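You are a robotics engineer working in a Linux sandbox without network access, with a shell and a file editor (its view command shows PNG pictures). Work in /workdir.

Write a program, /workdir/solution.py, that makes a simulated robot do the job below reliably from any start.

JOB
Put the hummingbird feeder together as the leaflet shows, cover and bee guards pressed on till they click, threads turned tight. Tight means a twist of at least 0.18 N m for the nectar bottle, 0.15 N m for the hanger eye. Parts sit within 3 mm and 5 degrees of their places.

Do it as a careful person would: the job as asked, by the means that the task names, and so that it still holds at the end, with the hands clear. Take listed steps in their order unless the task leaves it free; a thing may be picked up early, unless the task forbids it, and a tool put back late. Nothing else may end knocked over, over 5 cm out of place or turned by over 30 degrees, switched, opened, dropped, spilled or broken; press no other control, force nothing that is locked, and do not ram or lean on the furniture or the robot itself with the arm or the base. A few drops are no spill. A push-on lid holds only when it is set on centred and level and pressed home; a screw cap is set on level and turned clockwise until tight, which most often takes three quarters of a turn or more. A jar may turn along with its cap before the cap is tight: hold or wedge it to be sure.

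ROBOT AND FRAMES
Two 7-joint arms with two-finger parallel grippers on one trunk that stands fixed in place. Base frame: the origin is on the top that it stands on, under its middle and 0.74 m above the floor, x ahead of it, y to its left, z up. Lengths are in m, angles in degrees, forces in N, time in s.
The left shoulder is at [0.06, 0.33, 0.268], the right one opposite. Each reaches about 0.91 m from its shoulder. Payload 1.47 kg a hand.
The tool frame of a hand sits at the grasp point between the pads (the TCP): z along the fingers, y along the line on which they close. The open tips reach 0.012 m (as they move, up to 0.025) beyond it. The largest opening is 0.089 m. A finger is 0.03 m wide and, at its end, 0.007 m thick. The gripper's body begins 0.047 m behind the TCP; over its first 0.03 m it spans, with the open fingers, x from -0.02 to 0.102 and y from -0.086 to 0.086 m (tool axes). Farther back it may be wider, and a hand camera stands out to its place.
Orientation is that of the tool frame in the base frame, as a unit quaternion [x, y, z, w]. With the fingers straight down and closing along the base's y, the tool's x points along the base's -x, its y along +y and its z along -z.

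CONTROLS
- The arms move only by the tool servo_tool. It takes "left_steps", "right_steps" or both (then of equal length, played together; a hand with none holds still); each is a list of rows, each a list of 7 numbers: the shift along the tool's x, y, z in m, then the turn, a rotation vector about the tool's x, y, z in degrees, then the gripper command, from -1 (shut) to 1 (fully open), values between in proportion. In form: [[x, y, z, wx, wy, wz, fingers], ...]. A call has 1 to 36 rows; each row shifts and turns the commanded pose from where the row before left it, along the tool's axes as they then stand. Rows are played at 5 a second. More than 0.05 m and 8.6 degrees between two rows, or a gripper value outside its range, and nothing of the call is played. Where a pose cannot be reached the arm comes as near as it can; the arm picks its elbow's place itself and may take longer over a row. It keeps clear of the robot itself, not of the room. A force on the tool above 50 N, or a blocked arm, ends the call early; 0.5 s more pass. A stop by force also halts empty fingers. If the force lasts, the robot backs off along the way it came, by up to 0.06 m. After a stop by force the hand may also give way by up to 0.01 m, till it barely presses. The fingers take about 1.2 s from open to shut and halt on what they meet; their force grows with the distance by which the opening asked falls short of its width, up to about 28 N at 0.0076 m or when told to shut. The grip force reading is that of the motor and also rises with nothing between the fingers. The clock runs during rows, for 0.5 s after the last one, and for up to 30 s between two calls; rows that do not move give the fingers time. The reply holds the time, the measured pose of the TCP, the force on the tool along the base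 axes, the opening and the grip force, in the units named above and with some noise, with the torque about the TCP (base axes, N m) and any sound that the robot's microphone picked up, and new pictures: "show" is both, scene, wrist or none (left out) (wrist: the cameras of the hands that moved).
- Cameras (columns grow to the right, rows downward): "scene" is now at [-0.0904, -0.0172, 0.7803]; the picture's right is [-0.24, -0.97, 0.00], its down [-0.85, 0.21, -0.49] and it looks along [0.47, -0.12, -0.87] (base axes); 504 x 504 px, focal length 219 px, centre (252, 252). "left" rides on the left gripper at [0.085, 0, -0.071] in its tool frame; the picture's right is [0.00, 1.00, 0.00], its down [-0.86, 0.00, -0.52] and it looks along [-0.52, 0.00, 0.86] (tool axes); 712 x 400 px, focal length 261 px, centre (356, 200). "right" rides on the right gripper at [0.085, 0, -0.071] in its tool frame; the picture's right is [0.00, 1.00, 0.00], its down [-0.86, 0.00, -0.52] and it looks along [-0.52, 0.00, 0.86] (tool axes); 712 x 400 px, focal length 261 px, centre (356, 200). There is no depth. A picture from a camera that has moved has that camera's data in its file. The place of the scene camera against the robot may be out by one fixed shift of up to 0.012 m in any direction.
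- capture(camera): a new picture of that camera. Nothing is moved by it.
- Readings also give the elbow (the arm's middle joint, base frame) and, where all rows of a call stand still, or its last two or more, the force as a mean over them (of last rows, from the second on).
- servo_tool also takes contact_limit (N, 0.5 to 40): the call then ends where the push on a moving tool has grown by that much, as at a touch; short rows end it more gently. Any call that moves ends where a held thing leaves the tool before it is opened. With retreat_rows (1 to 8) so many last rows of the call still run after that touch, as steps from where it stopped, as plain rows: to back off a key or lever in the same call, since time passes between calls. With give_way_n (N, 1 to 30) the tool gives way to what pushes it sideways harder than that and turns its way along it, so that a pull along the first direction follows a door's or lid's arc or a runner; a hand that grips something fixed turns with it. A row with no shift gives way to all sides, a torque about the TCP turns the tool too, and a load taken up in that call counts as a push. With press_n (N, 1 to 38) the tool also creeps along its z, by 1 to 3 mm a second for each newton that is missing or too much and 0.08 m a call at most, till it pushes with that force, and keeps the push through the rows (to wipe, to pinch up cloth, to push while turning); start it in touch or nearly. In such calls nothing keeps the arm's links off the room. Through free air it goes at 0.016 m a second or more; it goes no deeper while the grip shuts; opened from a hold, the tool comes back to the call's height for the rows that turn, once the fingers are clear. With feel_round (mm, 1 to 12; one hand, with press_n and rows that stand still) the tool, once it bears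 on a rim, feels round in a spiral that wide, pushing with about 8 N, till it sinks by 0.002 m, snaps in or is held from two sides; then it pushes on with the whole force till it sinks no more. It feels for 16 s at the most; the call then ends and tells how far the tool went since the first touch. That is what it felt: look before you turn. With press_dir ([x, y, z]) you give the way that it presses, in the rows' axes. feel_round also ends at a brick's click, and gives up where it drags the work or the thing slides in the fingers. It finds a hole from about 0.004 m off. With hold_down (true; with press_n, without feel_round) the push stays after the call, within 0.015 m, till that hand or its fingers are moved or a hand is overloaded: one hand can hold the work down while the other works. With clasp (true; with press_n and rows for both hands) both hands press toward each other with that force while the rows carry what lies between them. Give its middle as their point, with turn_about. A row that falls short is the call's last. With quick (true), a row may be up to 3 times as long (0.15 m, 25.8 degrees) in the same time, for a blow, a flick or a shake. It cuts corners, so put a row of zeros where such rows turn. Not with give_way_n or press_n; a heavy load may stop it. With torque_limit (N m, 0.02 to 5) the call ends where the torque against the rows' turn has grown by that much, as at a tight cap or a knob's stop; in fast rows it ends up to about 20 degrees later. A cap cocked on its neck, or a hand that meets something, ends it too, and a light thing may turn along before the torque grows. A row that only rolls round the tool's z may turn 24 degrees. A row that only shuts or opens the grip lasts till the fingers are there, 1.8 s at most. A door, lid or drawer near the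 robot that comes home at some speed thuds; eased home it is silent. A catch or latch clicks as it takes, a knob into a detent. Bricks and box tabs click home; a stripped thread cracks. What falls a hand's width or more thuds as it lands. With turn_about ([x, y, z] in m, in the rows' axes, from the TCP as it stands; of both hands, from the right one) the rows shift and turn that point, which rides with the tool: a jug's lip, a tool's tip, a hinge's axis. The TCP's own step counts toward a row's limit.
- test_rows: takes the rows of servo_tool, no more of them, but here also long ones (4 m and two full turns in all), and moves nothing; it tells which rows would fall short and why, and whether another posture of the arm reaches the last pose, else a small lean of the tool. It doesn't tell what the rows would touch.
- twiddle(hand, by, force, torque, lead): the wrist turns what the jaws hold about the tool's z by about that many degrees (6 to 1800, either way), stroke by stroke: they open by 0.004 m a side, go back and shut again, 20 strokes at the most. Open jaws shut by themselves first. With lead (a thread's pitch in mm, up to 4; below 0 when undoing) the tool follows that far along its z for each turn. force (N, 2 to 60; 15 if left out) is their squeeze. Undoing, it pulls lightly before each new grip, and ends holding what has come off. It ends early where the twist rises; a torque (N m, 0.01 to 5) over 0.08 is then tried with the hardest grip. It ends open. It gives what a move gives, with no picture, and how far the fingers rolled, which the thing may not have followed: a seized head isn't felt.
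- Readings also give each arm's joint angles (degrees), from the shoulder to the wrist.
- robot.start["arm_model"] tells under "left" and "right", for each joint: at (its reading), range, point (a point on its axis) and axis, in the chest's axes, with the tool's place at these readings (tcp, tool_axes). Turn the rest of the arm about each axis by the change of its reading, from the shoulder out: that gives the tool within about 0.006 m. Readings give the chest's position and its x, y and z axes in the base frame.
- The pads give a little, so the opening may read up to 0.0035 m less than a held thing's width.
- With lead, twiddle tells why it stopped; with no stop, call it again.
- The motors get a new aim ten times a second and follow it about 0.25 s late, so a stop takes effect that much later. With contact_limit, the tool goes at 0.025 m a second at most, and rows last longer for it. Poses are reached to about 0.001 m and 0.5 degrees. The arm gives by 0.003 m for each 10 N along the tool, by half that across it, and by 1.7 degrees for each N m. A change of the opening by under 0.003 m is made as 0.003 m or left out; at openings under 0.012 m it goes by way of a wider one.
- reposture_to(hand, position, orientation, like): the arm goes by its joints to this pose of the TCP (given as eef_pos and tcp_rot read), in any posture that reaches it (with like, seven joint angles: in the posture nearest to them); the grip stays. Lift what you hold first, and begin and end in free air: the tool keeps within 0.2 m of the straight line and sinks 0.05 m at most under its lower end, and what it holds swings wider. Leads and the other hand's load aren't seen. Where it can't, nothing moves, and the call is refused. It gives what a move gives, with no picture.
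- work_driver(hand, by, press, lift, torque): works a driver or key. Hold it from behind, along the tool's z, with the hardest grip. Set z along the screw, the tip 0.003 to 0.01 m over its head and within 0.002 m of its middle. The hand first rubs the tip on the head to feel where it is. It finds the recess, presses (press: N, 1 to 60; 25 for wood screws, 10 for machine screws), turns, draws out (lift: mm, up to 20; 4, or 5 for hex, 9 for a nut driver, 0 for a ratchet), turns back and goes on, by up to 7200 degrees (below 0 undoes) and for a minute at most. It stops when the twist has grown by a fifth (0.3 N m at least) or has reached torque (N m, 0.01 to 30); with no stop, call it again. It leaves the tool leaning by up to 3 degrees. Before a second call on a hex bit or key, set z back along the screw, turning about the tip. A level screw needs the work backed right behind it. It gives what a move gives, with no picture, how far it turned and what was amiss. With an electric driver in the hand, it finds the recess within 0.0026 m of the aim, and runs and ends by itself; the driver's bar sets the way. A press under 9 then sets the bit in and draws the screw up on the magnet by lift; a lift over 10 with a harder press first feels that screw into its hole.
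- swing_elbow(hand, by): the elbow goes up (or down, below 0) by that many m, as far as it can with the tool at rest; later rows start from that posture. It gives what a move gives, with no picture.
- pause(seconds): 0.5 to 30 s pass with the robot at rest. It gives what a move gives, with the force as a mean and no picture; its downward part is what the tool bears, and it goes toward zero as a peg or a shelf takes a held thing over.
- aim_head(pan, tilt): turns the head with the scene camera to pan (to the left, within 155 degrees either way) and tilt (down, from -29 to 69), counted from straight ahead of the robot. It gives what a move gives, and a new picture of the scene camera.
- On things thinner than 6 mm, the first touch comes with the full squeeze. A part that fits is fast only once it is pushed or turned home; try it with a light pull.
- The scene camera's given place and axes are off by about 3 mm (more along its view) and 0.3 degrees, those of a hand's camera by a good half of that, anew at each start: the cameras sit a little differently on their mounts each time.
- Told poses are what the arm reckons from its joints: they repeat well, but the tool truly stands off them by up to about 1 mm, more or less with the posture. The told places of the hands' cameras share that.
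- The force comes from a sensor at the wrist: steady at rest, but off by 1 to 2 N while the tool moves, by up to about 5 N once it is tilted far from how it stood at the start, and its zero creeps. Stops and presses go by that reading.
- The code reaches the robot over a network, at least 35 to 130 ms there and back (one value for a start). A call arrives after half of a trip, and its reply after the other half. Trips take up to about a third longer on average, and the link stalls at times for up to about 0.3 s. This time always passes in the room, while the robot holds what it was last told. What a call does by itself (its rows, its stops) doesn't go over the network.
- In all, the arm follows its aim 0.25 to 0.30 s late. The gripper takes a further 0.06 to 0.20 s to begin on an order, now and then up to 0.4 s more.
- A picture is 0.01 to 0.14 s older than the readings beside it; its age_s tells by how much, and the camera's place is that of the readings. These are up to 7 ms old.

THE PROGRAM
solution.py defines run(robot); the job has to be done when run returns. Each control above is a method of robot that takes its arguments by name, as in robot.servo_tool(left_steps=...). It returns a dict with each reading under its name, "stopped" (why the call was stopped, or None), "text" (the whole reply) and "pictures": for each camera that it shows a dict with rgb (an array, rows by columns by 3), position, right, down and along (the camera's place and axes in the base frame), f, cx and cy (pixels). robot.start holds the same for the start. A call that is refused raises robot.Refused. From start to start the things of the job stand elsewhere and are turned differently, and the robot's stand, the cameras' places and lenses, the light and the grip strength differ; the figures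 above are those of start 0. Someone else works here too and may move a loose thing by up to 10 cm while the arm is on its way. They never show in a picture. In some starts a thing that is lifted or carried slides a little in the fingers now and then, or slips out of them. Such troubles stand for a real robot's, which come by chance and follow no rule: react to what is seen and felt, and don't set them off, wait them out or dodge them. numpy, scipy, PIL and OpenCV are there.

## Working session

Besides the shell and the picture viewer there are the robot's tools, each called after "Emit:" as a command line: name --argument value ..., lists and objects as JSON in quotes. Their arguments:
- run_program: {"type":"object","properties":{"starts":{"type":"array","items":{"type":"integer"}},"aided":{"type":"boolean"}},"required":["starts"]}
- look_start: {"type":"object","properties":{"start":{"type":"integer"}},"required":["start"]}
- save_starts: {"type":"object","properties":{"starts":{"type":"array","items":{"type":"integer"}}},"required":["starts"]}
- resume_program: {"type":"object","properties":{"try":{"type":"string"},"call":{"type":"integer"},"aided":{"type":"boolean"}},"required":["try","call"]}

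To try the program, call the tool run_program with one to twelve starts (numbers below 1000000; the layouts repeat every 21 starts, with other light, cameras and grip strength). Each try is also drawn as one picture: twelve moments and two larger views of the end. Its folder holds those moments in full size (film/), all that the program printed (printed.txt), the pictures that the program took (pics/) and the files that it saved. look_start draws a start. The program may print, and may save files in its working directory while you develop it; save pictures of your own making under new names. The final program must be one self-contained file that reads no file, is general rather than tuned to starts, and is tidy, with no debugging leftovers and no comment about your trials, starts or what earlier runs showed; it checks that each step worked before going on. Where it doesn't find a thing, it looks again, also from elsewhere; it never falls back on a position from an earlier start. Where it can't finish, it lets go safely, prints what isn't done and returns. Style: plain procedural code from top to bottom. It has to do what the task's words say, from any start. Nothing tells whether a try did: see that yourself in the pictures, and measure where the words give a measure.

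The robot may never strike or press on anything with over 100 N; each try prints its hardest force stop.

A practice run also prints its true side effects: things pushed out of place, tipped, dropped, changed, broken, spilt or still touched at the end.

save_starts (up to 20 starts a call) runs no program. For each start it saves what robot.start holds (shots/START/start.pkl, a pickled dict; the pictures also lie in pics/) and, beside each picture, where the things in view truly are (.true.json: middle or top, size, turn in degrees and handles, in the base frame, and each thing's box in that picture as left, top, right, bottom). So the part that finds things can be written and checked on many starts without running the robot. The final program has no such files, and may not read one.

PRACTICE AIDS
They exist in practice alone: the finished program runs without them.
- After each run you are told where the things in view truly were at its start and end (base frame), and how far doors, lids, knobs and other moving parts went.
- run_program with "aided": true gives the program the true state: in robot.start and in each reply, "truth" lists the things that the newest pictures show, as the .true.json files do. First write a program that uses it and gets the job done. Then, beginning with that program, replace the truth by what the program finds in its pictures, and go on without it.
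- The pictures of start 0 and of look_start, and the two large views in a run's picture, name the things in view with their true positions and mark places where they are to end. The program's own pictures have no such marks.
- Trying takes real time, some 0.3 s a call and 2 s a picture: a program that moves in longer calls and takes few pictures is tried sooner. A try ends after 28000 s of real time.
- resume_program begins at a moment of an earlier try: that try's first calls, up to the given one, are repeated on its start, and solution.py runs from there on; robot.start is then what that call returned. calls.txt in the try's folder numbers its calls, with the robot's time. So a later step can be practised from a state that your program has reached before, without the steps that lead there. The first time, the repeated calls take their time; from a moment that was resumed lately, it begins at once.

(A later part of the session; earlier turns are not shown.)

```bash
cd /workdir; cat src/00_head.py src/10_arm.py src/20_parts.py src/30_view.py src/35_room.py
```

```text
"""Assembles the hummingbird feeder: ring, cover, flowers, bee guards, bottle, ant moat, hanger eye.

Lengths are in metres and angles in radians unless a name or a comment says otherwise. A pose is a 4 x 4 matrix
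in the base frame. A part's own frame sits in the middle of its underside, with z up its axis.
"""
from itertools import product
from types import SimpleNamespace

import cv2
import numpy as np
from scipy import ndimage
from scipy.optimize import least_squares
from scipy.spatial.transform import Rotation

HANDS = ('left', 'right')
CAMERAS = HANDS + ('scene',)
OTHER = {'left': 'right', 'right': 'left'}
MM = 0.001
DEG = np.pi / 180
UP = np.array([0., 0, 1])
FIFTH = 72 * DEG

S = SimpleNamespace()


class Setback(Exception):
    """An attempt went wrong and has to be begun again."""


class Blocked(Setback):
    """An arm did not get to where it was to go."""


# ---------------------------------------------------------------- poses

def turn_about_axis(axis, angle):
    """Rotation matrices about a coordinate axis (0, 1, 2) for an angle or an array of angles."""
    angle = np.asarray(angle, float)
    i, j = (axis + 1) % 3, (axis + 2) % 3
    R = np.zeros(angle.shape + (3, 3))
    R[..., axis, axis] = 1
    R[..., i, i] = R[..., j, j] = np.cos(angle)
    R[..., j, i] = np.sin(angle)
    R[..., i, j] = -R[..., j, i]
    return R


def pose(position, axes=np.eye(3)):
    T = np.eye(4)
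    T[:3, :3], T[:3, 3] = axes, position
    return T


def upright(position, yaw=0.0):
    return pose(position, turn_about_axis(2, yaw))


def shifted(T, by):
    return pose(T[:3, 3] + by, T[:3, :3])


def carried(T, points):
    """Points given in the frame T, in the frame that T is given in."""
    return np.asarray(points) @ T[:3, :3].T + T[:3, 3]


def heading(yaw):
    return np.stack([np.cos(yaw), np.sin(yaw), np.zeros_like(yaw)], -1)


def yaw_of(vector):
    return np.arctan2(vector[1], vector[0])


def wrapped(angle, period=2 * np.pi):
    return (angle + period / 2) % period - period / 2


def flat_distance(a, b):
    return np.linalg.norm((np.asarray(a) - b)[..., :2], axis=-1)


def tool_axes(yaw, lean=0.0):
    """Fingers down with the camera side toward yaw; a positive lean raises the camera side."""
    return turn_about_axis(2, yaw) @ turn_about_axis(1, -lean) @ np.diag([1., -1, -1])


def circle(radius, z=0.0, n=24):
    return radius * heading(np.arange(n) * 2 * np.pi / n) + z * UP


# ---------------------------------------------------------------- the arms

SHOULDER = {'left': np.array([0.06, 0.33, 0.268]), 'right': np.array([0.06, -0.33, 0.268])}
JOINT_SIGN = {'left': np.array([-1, 1, -1, 1, -1, 1, -1.]), 'right': np.ones(7)}
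JOINT_MIN = np.radians([-175, -116, -175, -3, -175, -95, -175])
JOINT_MAX = np.radians([175, 118, 175, 181, 175, 178, 175])
JOINT_AXIS = [2, 1, 2, 1, 2, 1, 2]
JOINT_STEP = np.array([[0, 0, 0], [0, 0, 0], [0, 0, 0], [0.0525, 0, 0.293], [-0.0775, 0, 0.3425], [0, 0, 0],
                       [-0.076, 0, 0.097]])
FLANGE_TO_TCP = 0.1498
TOOL_FLIP = np.diag([-1., -1, 1])
WIDE_OPEN = 0.0888


def link_frames(hand, q):
    """Origins (n, 8, 3) and axes (n, 8, 3, 3) of the seven links and the tool, for postures q (n, 7)."""
    q = np.atleast_2d(q) * JOINT_SIGN[hand]
    P, R = np.zeros((len(q), 8, 3)), np.zeros((len(q), 8, 3, 3))
    p, r = SHOULDER[hand], np.eye(3)
    for j in range(7):
        p = p + r @ JOINT_STEP[j]
        r = r @ turn_about_axis(JOINT_AXIS[j], q[:, j])
        P[:, j], R[:, j] = p, r
    P[:, 7], R[:, 7] = p + r[:, :, 2] * FLANGE_TO_TCP, r @ TOOL_FLIP
    return P, R


def tool_at(hand, q):
    P, R = link_frames(hand, q)
    return pose(P[0, 7], R[0, 7])


def postures_for(hand, T):
    """The postures that put the tool at T, sampled along the last joint."""
    q7 = np.radians(np.arange(-174, 174.1, 1.5))
    R6 = T[:3, :3] @ TOOL_FLIP @ turn_about_axis(2, -q7)
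    wrist = T[:3, 3] - T[:3, 2] * FLANGE_TO_TCP - R6 @ JOINT_STEP[6] - SHOULDER[hand]
    upper, fore = JOINT_STEP[3], JOINT_STEP[4]
    a, b = np.linalg.norm(upper), np.linalg.norm(fore)
    cosine = ((wrist ** 2).sum(axis=1) - a * a - b * b) / (2 * a * b)
    ok = np.abs(cosine) < 1
    q7, R6, wrist = q7[ok], R6[ok], wrist[ok]
    q4 = np.arccos(cosine[ok]) + np.arctan2(upper[0], upper[2]) - np.arctan2(fore[0], fore[2])
    R4 = turn_about_axis(1, q4)
    w5 = np.einsum('nji,j->ni', R4, upper) + fore
    w6 = np.einsum('nji,nj->ni', R6, wrist)
    sine = -w6[:, 1] / w5[:, 0]
    ok = np.abs(sine) < 1
    found = []
    for q5 in (np.arcsin(sine[ok]), np.pi - np.arcsin(sine[ok])):
        q6 = np.arctan2(w5[ok, 0] * np.cos(q5), w5[ok, 2]) - np.arctan2(w6[ok, 0], w6[ok, 2])
        R3 = R6[ok] @ (R4[ok] @ turn_about_axis(2, q5) @ turn_about_axis(1, q6)).transpose(0, 2, 1)
        for s in (1, -1):
            q2 = s * np.arccos(np.clip(R3[:, 2, 2], -1, 1))
            q1 = np.arctan2(s * R3[:, 1, 2], s * R3[:, 0, 2])
            q3 = np.arctan2(s * R3[:, 2, 1], -s * R3[:, 2, 0])
            found.append(np.column_stack([q1, q2, q3, q4[ok], q5, q6, q7[ok]]))
    q = (np.vstack(found) * JOINT_SIGN[hand] - JOINT_MIN) % (2 * np.pi) + JOINT_MIN
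    return q[(q < JOINT_MAX).all(axis=1)]


def steered(hand, q, T):
    """The postures that the least joint motion takes postures q (n, 7) to with the tool at T; 99 where it fails."""
    for left in (3, 2, 1, 0):
        P, R = link_frames(hand, q)
        error = np.hstack([(T[:3, 3] - P[:, 7]) / 0.3, np.cross(R[:, 7], T[:3, :3], axisa=1, axisb=0).sum(axis=1) / 2])
        missed = np.abs(error).max(axis=1) > (0.001 if left else 0.01)
        if not left or not missed.any():
            return np.where(missed[:, None], 99, q)
        axes = R[:, np.arange(7), :, JOINT_AXIS].transpose(1, 0, 2) * JOINT_SIGN[hand][:, None]
        J = np.concatenate([np.cross(axes, P[:, 7:] - P[:, :7]) / 0.3, axes], axis=2)
        q = q + (J @ np.linalg.solve(J.transpose(0, 2, 1) @ J + 0.001 * np.eye(6), error[..., None]))[..., 0]


def tip_reach(opening):
    """How far the fingertips stand beyond the TCP."""
    return np.sqrt(0.055 ** 2 - (opening - 0.0178) ** 2 / 4) - 0.030


def chain(*knots):
    """Spheres (x, y, z, radius) strung along a line through such knots, which are given in mm."""
    knots = np.array(knots, float)
    parts = [knots[:1]]
    for a, b in zip(knots, knots[1:]):
        n = int(np.ceil(np.linalg.norm(b[:3] - a[:3]) / min(a[3], b[3])))
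        parts.append(np.linspace(a, b, n + 1)[1:])
    return np.vstack(parts) * MM


LINK_SPHERES = [
    chain((0, 0, -75, 52), (0, -25, 0, 54), (0, 30, 0, 54)),
    chain((0, 78, -5, 48), (0, 72, 100, 48), (0, 0, 110, 52), (0, 0, 190, 50)),
    chain((5, 5, 235, 50), (52, 25, 293, 50), (52, -30, 293, 50)),
    chain((0, -65, 0, 46), (-70, -60, 60, 44), (-77, -15, 95, 50), (-77, 0, 170, 46)),
    chain((0, 0, -130, 46), (0, 0, -100, 46), (0, -45, -60, 40), (0, -45, 0, 42)),
    chain((0, 15, 0, 46), (-76, 0, -5, 46), (-76, 0, 70, 42)),
]
HAND_SPHERES = np.vstack([chain((0, 0, -135, 40), (0, -22, -104, 38), (0, 22, -104, 38)),
                          chain((0, -40, -68, 23), (0, 40, -68, 23)),
                          chain((40, 0, -110, 14), (68, 0, -90, 14)), chain((83, 0, -76, 26))])
FIXED_SPHERES = np.vstack(
    [chain((0, 0, 15, 48), (0, 0, 70, 42), (-5, 0, 125, 22), (-150, 0, 740, 20)), chain((-130, 0, 820, 70)),
     chain((30, 0, 90, 28), (-65, 0, 80, 32))]
    + [chain((60, y, -12, 66), (60, y, 50, 52), (60, y, 140, 52), (60, y, 268, 66)) for y in (330, -330)]
    + [chain((-15, y, 30, 28)) for y in (330, -330)])


def finger_spheres(opening):
    """Spheres round both fingers and their links, in the tool's frame."""
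    tip, half = tip_reach(opening) / MM, opening / 2 / MM
    one = [(x, half + 3.5, tip - back, 5) for x in (-11, 0, 11) for back in (4, 13)]
    one += [(x, half + 5, tip - 25, 8) for x in (-8, 8)]
    one += [(0, half + 10, tip - 42, 17), (0, 0.75 * half + 30, tip - 68, 22)]
    return np.vstack([one, np.array(one) * [1, -1, 1, 1]]) * MM


def arm_spheres(hand, q, tool_spheres):
    """Centres (n, m, 3), radii (m) and link numbers (m) of an arm's spheres and of those that ride on its tool."""
    P, R = link_frames(hand, q)
    mirror = [1, JOINT_SIGN[hand][0], 1, 1]
    groups = [(j, spheres * mirror) for j, spheres in enumerate(LINK_SPHERES)] + [(7, tool_spheres)]
    centres = [P[:, j, None] + spheres[:, :3] @ R[:, j].transpose(0, 2, 1) for j, spheres in groups]
    return (np.concatenate(centres, axis=1), np.concatenate([spheres[:, 3] for _, spheres in groups]),
            np.concatenate([np.full(len(spheres), j) for j, spheres in groups]))


def standing_spheres(hand, q):
    centres, radii, _ = arm_spheres(hand, q, np.vstack([HAND_SPHERES, finger_spheres(WIDE_OPEN)]))
    return np.column_stack([centres[0], radii])


def joints(hand):
    return np.radians(S.reading[hand + '_joint angles'])


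def tool(hand):
    return pose(S.reading[hand + '_eef_pos'], Rotation.from_quat(S.reading[hand + '_tcp_rot']).as_matrix())


def opening(hand):
    return S.reading[hand + '_gripper_width']


# ---------------------------------------------------------------- the parts

def solid(*profile):
    """Points round a convex solid of revolution, from (radius, height) pairs in mm."""
    return np.vstack([circle(r, z, 48) for r, z in profile]) * MM


EYE_LOOP = np.vstack([circle(14.5, 0, 24), circle(13, 2, 24), circle(13, -2, 24)])[:, [0, 2, 1]] * MM + 39.5 * MM * UP
RING_HOLE = [solid((61, 6))]
ROUND_STUD = [solid((7, 135), (7, 155))]
SOLIDS = {
    'basin': [solid((67, 0), (67, 8.5)), solid((60, 8.5), (60, 32.5), (58.5, 34))],
    'ring': [solid((90.5, 0), (90.5, 8))],
    'cover': [solid((65, 0), (65, 13), (63, 15)), solid((24.6, 15), (24.6, 36))],
    'flower': [solid((14.5, 5), (14.5, 8))],
    'guard': [solid((8, 0), (8, 11), (5.5, 14))],
    'bottle': [solid((18.5, 0), (18.5, 27)), solid((18.5, 27), (26, 43), (26, 83), (26, 127), (19, 135))],
    'moat': [solid((27, 0), (27, 14))],
    'eye': [solid((11, 0), (11, 29.5)), EYE_LOOP],
}
COLOUR = {'basin': 'red', 'ring': 'green', 'cover': 'red', 'flower': 'white', 'guard': 'yellow', 'bottle': 'red',
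          'moat': 'green', 'eye': 'yellow'}
RADIUS = {kind: np.linalg.norm(np.vstack(s)[:, :2], axis=1).max() for kind, s in SOLIDS.items()}
HEIGHT = {kind: np.vstack(s)[:, 2].max() for kind, s in SOLIDS.items()}
LYING_HEIGHT = {'bottle': 26 * MM, 'eye': 11 * MM, 'guard': 8 * MM, 'flower': 14 * MM}
PORT_CIRCLE = 46 * MM
LEAFLET = np.array([0.21, 0.0965, 0.265])
LEAFLET_RIDGE = 0.056


def lying(kind, middle, direction):
    """The pose of a part on its side, with its axis toward the direction and its x axis level."""
    along = heading(direction)
    position = np.r_[middle[:2], LYING_HEIGHT[kind]] - along * HEIGHT[kind] / 2
    return pose(position, np.column_stack([np.cross(UP, along), UP, along]))


def stance(T):
    """1 for a part that stands upright, 0 for one on its side, -1 for one that stands on its head."""
    return round(T[2, 2])


def middle_of(kind, T):
    return carried(T, HEIGHT[kind] / 2 * UP)


def leaflet_faces(T):
    """The faces of the leaflet's wedge as rows (nx, ny, nz, d), with n . p + d below zero inside."""
    length, depth, height = LEAFLET
    faces = [(1, 0, 0, -length), (-1, 0, 0, -length), (0, 0, 1, -height), (0, 1, 0, -depth), (0, -1, 0, -depth),
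             (0, -height, depth + LEAFLET_RIDGE, -height * depth), (0, height, depth - LEAFLET_RIDGE, -height * depth)]
    faces = np.array(faces) / np.linalg.norm(np.array(faces)[:, :3], axis=1)[:, None]
    return faces @ np.linalg.inv(T)


def inside_table(points):
    """How far points lie inside the table's nearest edge."""
    return (S.table[:, 2] - np.asarray(points)[..., :2] @ S.table[:, :2].T).min(axis=-1)


# ---------------------------------------------------------------- pictures

CAMERA_MOUNT = pose([0.085, 0, -0.071], np.array([[0, 1, 0], [-0.85627, 0, -0.51653], [-0.51653, 0, 0.85627]]).T)
MASK_STEP = 4


def project(view, points):
    d = (np.asarray(points) - view.pose[:3, 3]) @ view.pose[:3, :3]
    return view.centre + view.f * d[..., :2] / np.maximum(d[..., 2:], 1e-3)


def rays(view, pixels):
    """Unit vectors through pixels (column, row)."""
    d = (pixels - view.centre) / view.f @ view.pose[:3, :2].T + view.pose[:3, 2]
    return d / np.linalg.norm(d, axis=-1, keepdims=True)


def on_level(view, pixels, z):
    """Where the rays through pixels come down to the height z."""
    d = rays(view, np.asarray(pixels, float))
    return view.pose[:3, 3] + d * (z - view.pose[2, 3]) / np.minimum(d[..., 2:], -1e-3)


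def sample(image, pixels, outside=None):
    """An image's values at a two-dimensional array of pixels; beyond its border, outside or else the border's."""
    pixels = np.clip(pixels, -9, 9999).astype(np.float32)
    border = cv2.BORDER_REPLICATE if outside is None else cv2.BORDER_CONSTANT
    return cv2.remap(image.astype(np.float32, copy=False), pixels, None, cv2.INTER_LINEAR, borderMode=border,
                     borderValue=float(outside or 0))


def level_grid(middle, half, step):
    """A square of points round a middle, at its height; x grows with the row and y with the column."""
    ticks = np.arange(-half, half + step / 2, step)
    x, y = np.meshgrid(ticks, ticks, indexing='ij')
    return np.stack([x, y, 0 * x], -1) + middle


def hits_spheres(origin, directions, spheres):
    to = (spheres[:, :3] - origin).astype(np.float32)
    cone = np.sqrt(np.maximum((to ** 2).sum(axis=1) - spheres[:, 3] ** 2, 0)).astype(np.float32)
    return (directions.astype(np.float32) @ to.T > cone).any(axis=-1)


def hits_faces(origins, directions, faces, margin=0.0):
    """Which rays pass through the convex body with these faces before they reach the table."""
    height = origins @ faces[:, :3].T + faces[:, 3] - margin
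    rate = directions @ faces[:, :3].T
    at = -height / np.where(rate == 0, 1e-9, rate)
    enter = np.where(rate < 0, at, 0).max(axis=-1)
    leave = np.where(rate >= 0, at, 9).min(axis=-1)
    return enter < np.minimum(leave, origins[..., 2] / np.maximum(-directions[..., 2], 1e-3))


def silhouette(view, solids, T, shape=None, corner=(0, 0)):
    """The pixels that convex solids at the pose T cover, in the picture or in a window of it."""
    mask = np.zeros(shape or view.rgb.shape[:2], np.uint8)
    for points in solids:
        points = carried(T, points)
        points = points[(points - view.pose[:3, 3]) @ view.pose[:3, 2] > 0.015]
        if len(points) > 2:
            pixels = np.clip(project(view, points) - corner, -9999, 9999)
            cv2.fillConvexPoly(mask, cv2.convexHull(np.round(pixels * 8).astype(np.int32)), 1, shift=3)
    return mask.astype(bool)


def read_view(camera, picture):
    """A picture with its camera's pose, what the robot hides in it, and its colours relative to the table's."""
    view = SimpleNamespace(camera=camera, f=picture['f'], centre=np.array([picture['cx'], picture['cy']]) - 0.5,
                           rgb=np.asarray(picture['rgb'], np.float32))
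    spheres = [FIXED_SPHERES] + [standing_spheres(hand, joints(hand)) for hand in HANDS if hand != camera]
    if camera in HANDS:
        view.tool = tool(camera)
        view.pose = view.tool @ S.mount[camera]
        centres, radii, _ = arm_spheres(camera, joints(camera), finger_spheres(opening(camera)))
        spheres.append(np.column_stack([centres[0], radii]))
    else:
        view.pose = pose(picture['position'], np.array([picture['right'], picture['down'], picture['along']]).T)
    origin, spheres = view.pose[:3, 3], np.vstack(spheres)
    spheres[:, 3] += np.minimum(0.02 * np.linalg.norm(spheres[:, :3] - origin, axis=1), 0.012)
    spheres = spheres[np.linalg.norm(spheres[:, :3] - origin, axis=1) > spheres[:, 3] + 0.02]
    rows, columns = view.rgb.shape[:2]
    pixels = np.stack(np.meshgrid(np.arange(0, columns, MASK_STEP), np.arange(0, rows, MASK_STEP)), -1) + 1.5
    directions = rays(view, pixels)
    hidden = hits_spheres(origin, directions, spheres)
    if S.leaflet is not None:
        hidden |= hits_faces(origin, directions, leaflet_faces(S.leaflet), 0.012)
    coarse = cv2.resize(view.rgb, hidden.shape[::-1], interpolation=cv2.INTER_AREA)
    greyish = (coarse.min(axis=2) > 40) & (coarse.max(axis=2) < 1.45 * coarse.min(axis=2))
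    inside = inside_table(on_level(view, pixels, 0.01))
    tabletop = ~hidden & (inside > 0.003)
    greys = coarse[greyish & tabletop]
    if len(greys) > 30:
        S.table_colour[camera] = np.median(greys / greys.mean(axis=1)[:, None], axis=0) * np.median(greys)
    view.rgb = view.rgb / S.table_colour[camera].astype(np.float32)
    view.brightest = 255 / S.table_colour[camera][2]
    view.hidden, view.tabletop, view.inside = (image.repeat(MASK_STEP, 0).repeat(MASK_STEP, 1)
                                               for image in (hidden, tabletop, inside))
    return view


def strength(view, colour):
    """A mix of the colour channels that is high on things of this colour and low on the table."""
    weights = {'red': (1, -1, 0), 'green': (-1, 1.5, -0.5), 'yellow': (0, 1, -1), 'white': (0, 0, 1)}[colour]
    return view.rgb @ np.array(weights, np.float32)


def colour_mask(view, colour):
    red, green, blue = np.moveaxis(cv2.GaussianBlur(view.rgb, (0, 0), 0.6) + 0.08, 2, 0)
    if colour == 'red':
        return (red > 1.25 * green) & (green < 1.25 * blue + 0.1 * (red - green))
    if colour == 'green':
        return (green > 1.07 * red) & (green > 1.05 * blue)
    if colour == 'yellow':
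        return (green > 1.3 * blue) & (red > 0.98 * green) & (red < 2 * green)
    plain = (view.tabletop & (np.abs(red - green) + np.abs(green - blue) < 0.1 * green)).astype(np.float32)
    size = (int(view.f * 0.07 / view.pose[2, 3]) | 1,) * 2
    ground = cv2.blur(blue * plain, size) / (cv2.blur(plain, size) + 1e-4)
    least = np.clip((ground + 0.08 + view.brightest) / 2, 1.08 * ground, 1.17 * ground)
    return (blue > least) & (blue > 0.8) & (red < 1.2 * blue) & (ground > 0)


# ---------------------------------------------------------------- the table and the leaflet

MAP_HALF, MAP_STEP = 1.5, 0.01
TABLE_SIZE = np.array([1.48, 0.83])


def table_votes(view, points):
    """1 where points of the table's plane show its colour, -1 where they show a warmer one, 0 where unseen."""
    rgb = cv2.GaussianBlur(view.rgb, (0, 0), 1.2) + 0.02
    votes = np.clip(2.5 - 33 * np.log(rgb[..., 0] / rgb[..., 2]), -1, 1)
    votes[view.hidden] = 0
    return sample(votes, project(view, points), 0)


def find_table(views):
    """The table's edges as rows (nx, ny, d), short and long by turns: where its rectangle covers most of its colour."""
    grid = level_grid(np.zeros(3), MAP_HALF, MAP_STEP)
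    votes = np.clip(sum(table_votes(view, grid) for view in views) / 2, -1, 1)
    holds_robot = (np.abs(grid[..., :2]) < TABLE_SIZE / 2 - 0.1).all(axis=-1)
    fits = []
    for yaw in np.arange(0, 180, 0.75) * DEG:
        turned = sample(votes, (grid @ turn_about_axis(2, yaw).T)[..., 1::-1] / MAP_STEP + len(grid) // 2, -1)
        covered = ndimage.uniform_filter(turned, 2 * np.round(TABLE_SIZE / 2 / MAP_STEP) + 1)[holds_robot]
        fits.append((covered.max(), yaw, grid[holds_robot][covered.argmax(), :2]))
    _, yaw, middle = max(fits, key=lambda fit: fit[0])
    reach = np.r_[TABLE_SIZE / 2 + middle, TABLE_SIZE / 2 - middle]
    return np.column_stack([heading(yaw + np.arange(4) * 90 * DEG)[:, :2], reach])


def paper_votes(view, points):
    """1 where printed paper hides points of the table, -1 where the plain table shows, 0 where neither does."""
    rgb = cv2.GaussianBlur(view.rgb, (0, 0), 0.8) + 0.02
    light, warmth, window = rgb.mean(axis=2), np.log(rgb[..., 0] / rgb[..., 2]), np.ones((5, 5))
    even = cv2.dilate(light, window) < 1.12 * cv2.erode(light, window)
    paper = (light > 1.25) & (warmth > 0.03) & (warmth < 0.2)
    paper = cv2.morphologyEx(paper.astype(np.uint8), cv2.MORPH_CLOSE, np.ones((9, 9))) > 0
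    votes = np.where(paper, 1., -1. * (even & (np.abs(warmth) < 0.05) & ((light < 1.25) | (warmth < 0.02))))
    votes[view.hidden] = 0
    return sample(votes, project(view, points), 0)


def find_leaflet(views):
    """The pose of the wedge that covers most of the paper and least of the plain table in the pictures."""
    grid = level_grid(np.zeros(3), MAP_HALF, 1.5 * MAP_STEP)
    votes = np.array([paper_votes(view, grid) for view in views]) * (inside_table(grid) > 0.02)
    seen = votes != 0
    origins = np.repeat([view.pose[:3, 3] for view in views], seen.sum(axis=(1, 2)), axis=0)
    directions = np.vstack([grid[where] for where in seen]) - origins
    directions /= np.linalg.norm(directions, axis=1)[:, None]
    gains = votes[seen]

    def gain(x, step=1):
        T = upright([x[0], x[1], 0], x[2])
        covered = hits_faces(origins[::step], directions[::step], leaflet_faces(T))
        in_front = (origins[::step] - T[:3, 3]) @ T[:3, :3] @ [0, -LEAFLET[2], LEAFLET[1] + LEAFLET_RIDGE] > 0
        return np.where(in_front, gains[::step], np.minimum(gains[::step], 0.3))[covered].sum()

    papered = ndimage.uniform_filter(np.maximum(votes, 0).sum(axis=0), 13)[::3, ::3]
    places = grid[::3, ::3][papered > 0.3 * papered.max()]
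    places = places[::1 + len(places) // 80]
    starts = sorted((np.r_[p[:2], yaw] for p in places for yaw in np.arange(0, 360, 20) * DEG),
                    key=lambda x: -gain(x, 23))
    fits = []
    for x in starts[:8]:
        for size, step in ((4, 7), (2, 7), (1, 3), (0.4, 1)):
            moves = np.vstack([np.zeros(3), np.eye(3), -np.eye(3)]) * [0.01, 0.01, 2 * DEG] * size
            for _ in range(12):
                move = max(moves, key=lambda m: gain(x + m, step))
                x = x + move
                if not move.any():
                    break
        fits.append(x)
    x = max(fits, key=gain)
    return upright([x[0], x[1], 0], x[2])
```

```bash
cd /workdir; cat src/60_move.py
```

```text
# ---------------------------------------------------------------- moving and looking

def command(name, **arguments):
    S.reading = getattr(S.robot, name)(**arguments)
    S.clicks += 'snap' in S.reading['text'] or 'click' in S.reading['text']
    if 'heard: pop' in S.reading['text']:
        S.faults.append('a catch that has popped open')
    return S.reading['stopped']


def check_hold(hand):
    """Raises a setback if the part in a hand is gone, or is caught somewhere else in the fingers."""
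    load = load_of(hand)
    if load is not None and opening(hand) < load.width - 0.0027:
        load.width, place = 0, tool(hand)[:3, 3]
        set_fingers(hand, 0)
        load.width = opening(hand)
        if load.width < 0.002:
            S.held, S.falls[load.kind] = None, place
        raise Setback(f'the {load.kind} slipped')


def move(hand, goal=None, width=None, step=0.04, turn=8 * DEG, rest=0, **options):
    """Takes the tool straight to a pose and rests for some rows; gives the reason if it was stopped."""
    if width is not None:
        S.fingers[hand] = float(np.clip(2 * width / WIDE_OPEN - 1, -1, 1))
    way = [S.aim[hand]] + ([] if goal is None else poses_between(S.aim[hand], goal, step, turn))
    steps = [np.linalg.inv(A) @ B for A, B in zip(way, way[1:])] + [np.eye(4)] * rest
    rows = [np.r_[D[:3, 3], Rotation.from_matrix(D[:3, :3]).as_rotvec() / DEG, S.fingers[hand]].round(7).tolist()
            for D in steps]
    stopped = None
    while rows and not stopped:
        stopped, rows = command('servo_tool', **{hand + '_steps': rows[:36]}, **options), rows[36:]
    astray = stopped or 'press_n' in options or np.linalg.norm((tool(hand) - way[-1])[:3, 3]) > 0.004
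    S.aim[hand] = tool(hand) if astray else way[-1]
    check_hold(hand)
    return stopped


def go(hand, goal, **options):
    """A move through free air."""
    stopped = move(hand, goal, **options)
    if stopped or np.linalg.norm((tool(hand) - goal)[:3, 3]) > 0.004:
        raise Blocked(f'the {hand} arm did not get through')


def set_fingers(hand, width):
    move(hand, width=width, rest=1)


def press(hand, force, rows):
    return move(hand, rest=rows, press_n=force)


def is_at(hand, T, distance, angle):
    D = np.linalg.inv(tool(hand)) @ T
    return np.linalg.norm(D[:3, 3]) < distance and Rotation.from_matrix(D[:3, :3]).magnitude() < angle


def hop_to(hand, q, halvings=2):
    """Takes an arm to a posture by its joints, in shorter hops or by rows if it must; gives whether it is there."""
    T = tool_at(hand, q)
    try:
        stopped = command('reposture_to', hand=hand, position=T[:3, 3].tolist(), like=(q / DEG).tolist(),
                          orientation=Rotation.from_matrix(T[:3, :3]).as_quat().tolist())
        S.aim[hand] = tool(hand) if stopped else T
        check_hold(hand)
        if stopped:
            raise Blocked(f'the {hand} arm was stopped on its way')
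    except S.robot.Refused:
        S.log('REFUSED', joints(hand) / DEG, q / DEG)  # dev
        if halvings:
            return all(hop_to(hand, goal, halvings - 1) for goal in ((joints(hand) + q) / 2, q))
        go(hand, T, step=0.02, turn=5 * DEG)
    return np.abs(link_frames(hand, joints(hand))[0] - link_frames(hand, q)[0]).max() < 0.04


def follow(hand, path):
    """Gives whether the arm kept to the path up to its end."""
    legs = [(a, b) for a, b in zip(path, path[1:]) if np.abs(b - a).max() > 0.5 * DEG]
    return all(hop_to(hand, q) for a, b in legs for q in hops(hand, a, b))


def reach_posture(hand, q):
    """Takes an arm to a posture by a free way, seeking a new one if it strays; gives whether it got there."""
    for _ in range(3):
        path = find_path(hand, q)
        if path is None or follow(hand, path):
            return path is not None
        S.log('STRAYED', hand, joints(hand) / DEG)  # dev
    return False


def swept_spheres(hand, postures):
    centres, radii, _ = arm_spheres(hand, postures, hand_shape(WIDE_OPEN, load_of(hand)))
    swept = np.column_stack([centres.reshape(-1, 3), np.tile(radii, len(centres))])
    return swept[np.unique(np.round(swept / 0.025), axis=0, return_index=True)[1]]


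def make_room(hand, postures):
    """Takes the other arm clear of these postures and, if it can, of the way to them; gives whether there is room."""
    other = OTHER[hand]
    now, shape = joints(other), hand_shape(WIDE_OPEN, load_of(other))
    needed, wished = swept_spheres(hand, postures), swept_spheres(hand, joint_line(joints(hand), postures[0], 0.1))

    def gaps(q):
        centres, radii, link = arm_spheres(other, q, shape)
        return np.array([sphere_gaps(centres[:, link > 0], radii[link > 0], swept)[0] for swept in (needed, wished)])

    if gaps(now).min() > 0.035:
        return True
    parks = with_rolls(S.upright[other], [np.clip(now[6], -2.4, 2.4), 0])
    reach = link_frames(other, parks)[0][:, 7] - SHOULDER[other] * [1, 1, 0]
    parks = parks[(reach[:, 2] > 0.25) & (flat_distance(reach, 0) < 0.5)]
    free = gaps_of(other, parks, shape, travelling=True, others=standing_spheres(hand, joints(hand)))
    parks = np.vstack([now, parks[free.min(axis=1) > 0.005]])
    room = np.array([gaps(q) for q in parks])
    merit = (np.interp(room, [-0.03, 0.04, 0.12], [0, 1, 1.4]) @ [2, 1] - 0.25 * np.abs(parks - now)[:, 0]
             - 0.05 * np.abs(parks - now).sum(axis=1))
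    return any(reach_posture(other, parks[k]) for k in [k for k in np.argsort(-merit) if room[k, 0] > 0.012][:4])


def travel(hand, postures):
    """Brings an arm to the first of some postures, with the other arm clear of them all."""
    S.goal = hand, postures[0]
    if not (make_room(hand, postures) and reach_posture(hand, postures[0])):
        raise Blocked(f'no free way for the {hand} arm')
    S.last_hand = hand


def rise_clear(hand, spare=0.0):
    """Lifts a hand straight up until it is high enough over the table and the things on it to travel."""
    for _ in range(6):
        _, _, floor, things = gaps_of(hand, joints(hand), shape_now(hand), travelling=True)[0, :4]
        if min(floor, things) > spare - 0.005 or tool(hand)[2, 3] > 0.36:
            return
        move(hand, shifted(S.aim[hand], 0.04 * UP), step=0.02)


def ease_off(hand):
    """Takes an arm that has come close to the robot's body a little way off it."""
    q = joints(hand) + np.vstack([np.zeros(7), S.random.normal(0, 0.07, (400, 7))])
    room = gaps_of(hand, q, shape_now(hand), travelling=True, others=standing_spheres(OTHER[hand], joints(OTHER[hand])))
    if room[0, 4:7].min() < 0:
        hop_to(hand, q[room.min(axis=1).argmax()])


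def hand_picture(hand):
    move(hand, rest=1)
    return S.robot.capture(camera=hand)['pictures'][hand]


def scene_picture(pan):
    command('aim_head', pan=float(pan), tilt=60)
    return S.reading['pictures']['scene']


def look(camera, pan=0):
    """Takes a picture with a hand's camera or, at a pan in degrees, with the head's, and notes what it shows."""
    picture = scene_picture(pan) if camera == 'scene' else hand_picture(camera)
    if camera in HANDS and opening(camera) > WIDE_OPEN - 0.4 * MM and len(S.mountings[camera]) < 12:
        calibrate(camera, read_view(camera, picture))
    view = read_view(camera, picture)
    notice(view)
    return view


def go_to_lookout(hand, roll):
    """Takes a hand high up near where it is, with its wrist rolled so; gives whether there was a straight way."""
    places = link_frames(hand, S.upright[hand])[0][:, 7]
    high = (places[:, 2] > 0.4) & (flat_distance(places, SHOULDER[hand]) < 0.4)
    nearest = np.argsort(np.linalg.norm(places[high] - tool(hand)[:3, 3], axis=1))[:6]
    others = standing_spheres(OTHER[hand], joints(OTHER[hand]))
    for q in with_rolls(S.upright[hand][high][nearest], [roll]):
        ends = np.array([joints(hand), q])
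        room = gaps_of(hand, q, shape_now(hand), travelling=True, others=others)
        if room.min() > 0 and way_tester(hand, ends)(*ends)[1]:
            try:
                follow(hand, ends)
            except Setback:
                rise_clear(hand)
            return True
    return False


def survey():
    """Finds the table, the leaflet and the parts in sight, from the head and from both hands held high."""
    taken = [(camera, S.robot.start, picture) for camera, picture in S.robot.start['pictures'].items()]

    def take(camera, pan=0):
        picture = scene_picture(pan) if camera == 'scene' else hand_picture(camera)
        taken.append((camera, S.reading, picture))

    def views(cameras):
        latest, found = S.reading, []
        for camera, reading, picture in taken:
            S.reading = reading
            found += [read_view(camera, picture)] if camera in cameras else []
        S.reading = latest
        return found

    for pan in (110, -110, 0):
        take('scene', pan)
    S.table = find_table(views(['scene']))
    for hand in HANDS:
        move(hand, raised(S.aim[hand], min(0.41, S.aim[hand][2, 3] + 0.17)), WIDE_OPEN)
        take(hand)
    take('scene')
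    S.leaflet = find_leaflet(views(CAMERAS))
    for hand in HANDS:
        for roll in np.copysign(DEG, joints(hand)[6]) * np.array([130, 20, -90]):
            if go_to_lookout(hand, roll):
                take(hand)
    take('scene')
    S.leaflet = None
    S.table = find_table(views(CAMERAS))
    S.leaflet = find_leaflet(views(CAMERAS))
    S.cells = level_grid(np.zeros(3), 1.2, 0.025).reshape(-1, 3)
    S.cells = S.cells[inside_table(S.cells) > 0.01]
    S.seen = np.zeros(len(S.cells), bool)
    for view in views(HANDS):
        calibrate(view.camera, view)
    for view in views(CAMERAS):
        notice(view)


def lookouts():
    """Free postures above the table, each with its hand and with the cells of the table that its camera would show."""
    found = []
    for hand in HANDS:
        postures = with_rolls(S.upright[hand], np.array([-140, -50, 50, 140]) * DEG)
        postures = postures[link_frames(hand, postures)[0][:, 7, 2] > 0.25]
        for q in postures[clearance(hand, postures, hand_shape(WIDE_OPEN), travelling=True) > 0.01]:
            camera = SimpleNamespace(pose=tool_at(hand, q) @ CAMERA_MOUNT, f=261, centre=np.array([356, 200]))
            found.append((hand, q, in_plain_sight(camera, S.cells)))
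    return [lookout for lookout in found if load_of(lookout[0]) is None]


def search(kind):
    """Looks over the table from more and more places until a part of this kind turns up."""
    wanted = np.where(S.seen, 1., 4.) * S.random.uniform(0.2, 1, len(S.seen))
    if kind in S.falls:
        wanted *= 1 + 30 * np.exp(-(flat_distance(S.cells, S.falls[kind]) / 0.15) ** 2)
    for pan in (0, 110, -110):
        wanted[look('scene', pan).cells] *= 0.3
        if known(kind):
            return
    places = lookouts()
    for _ in range(14):
        hand, q, cells = max(places, key=lambda p: p[2] @ wanted / (3 + np.abs(p[1] - joints(p[0])).max()))
        wanted[cells] *= 0.4
        try:
            set_fingers(hand, WIDE_OPEN)
            travel(hand, q[None])
        except Setback:
            continue
        for camera in (hand, 'scene'):
            wanted[look(camera).cells] *= 0.3
        if known(kind):
            return
    S.setbacks += 2
    raise Setback(f'the {kind} is nowhere to be seen')


def find(kind):
    """The likeliest thing of a kind on the table."""
    if not known(kind):
        search(kind)
    return known(kind)[0]
```

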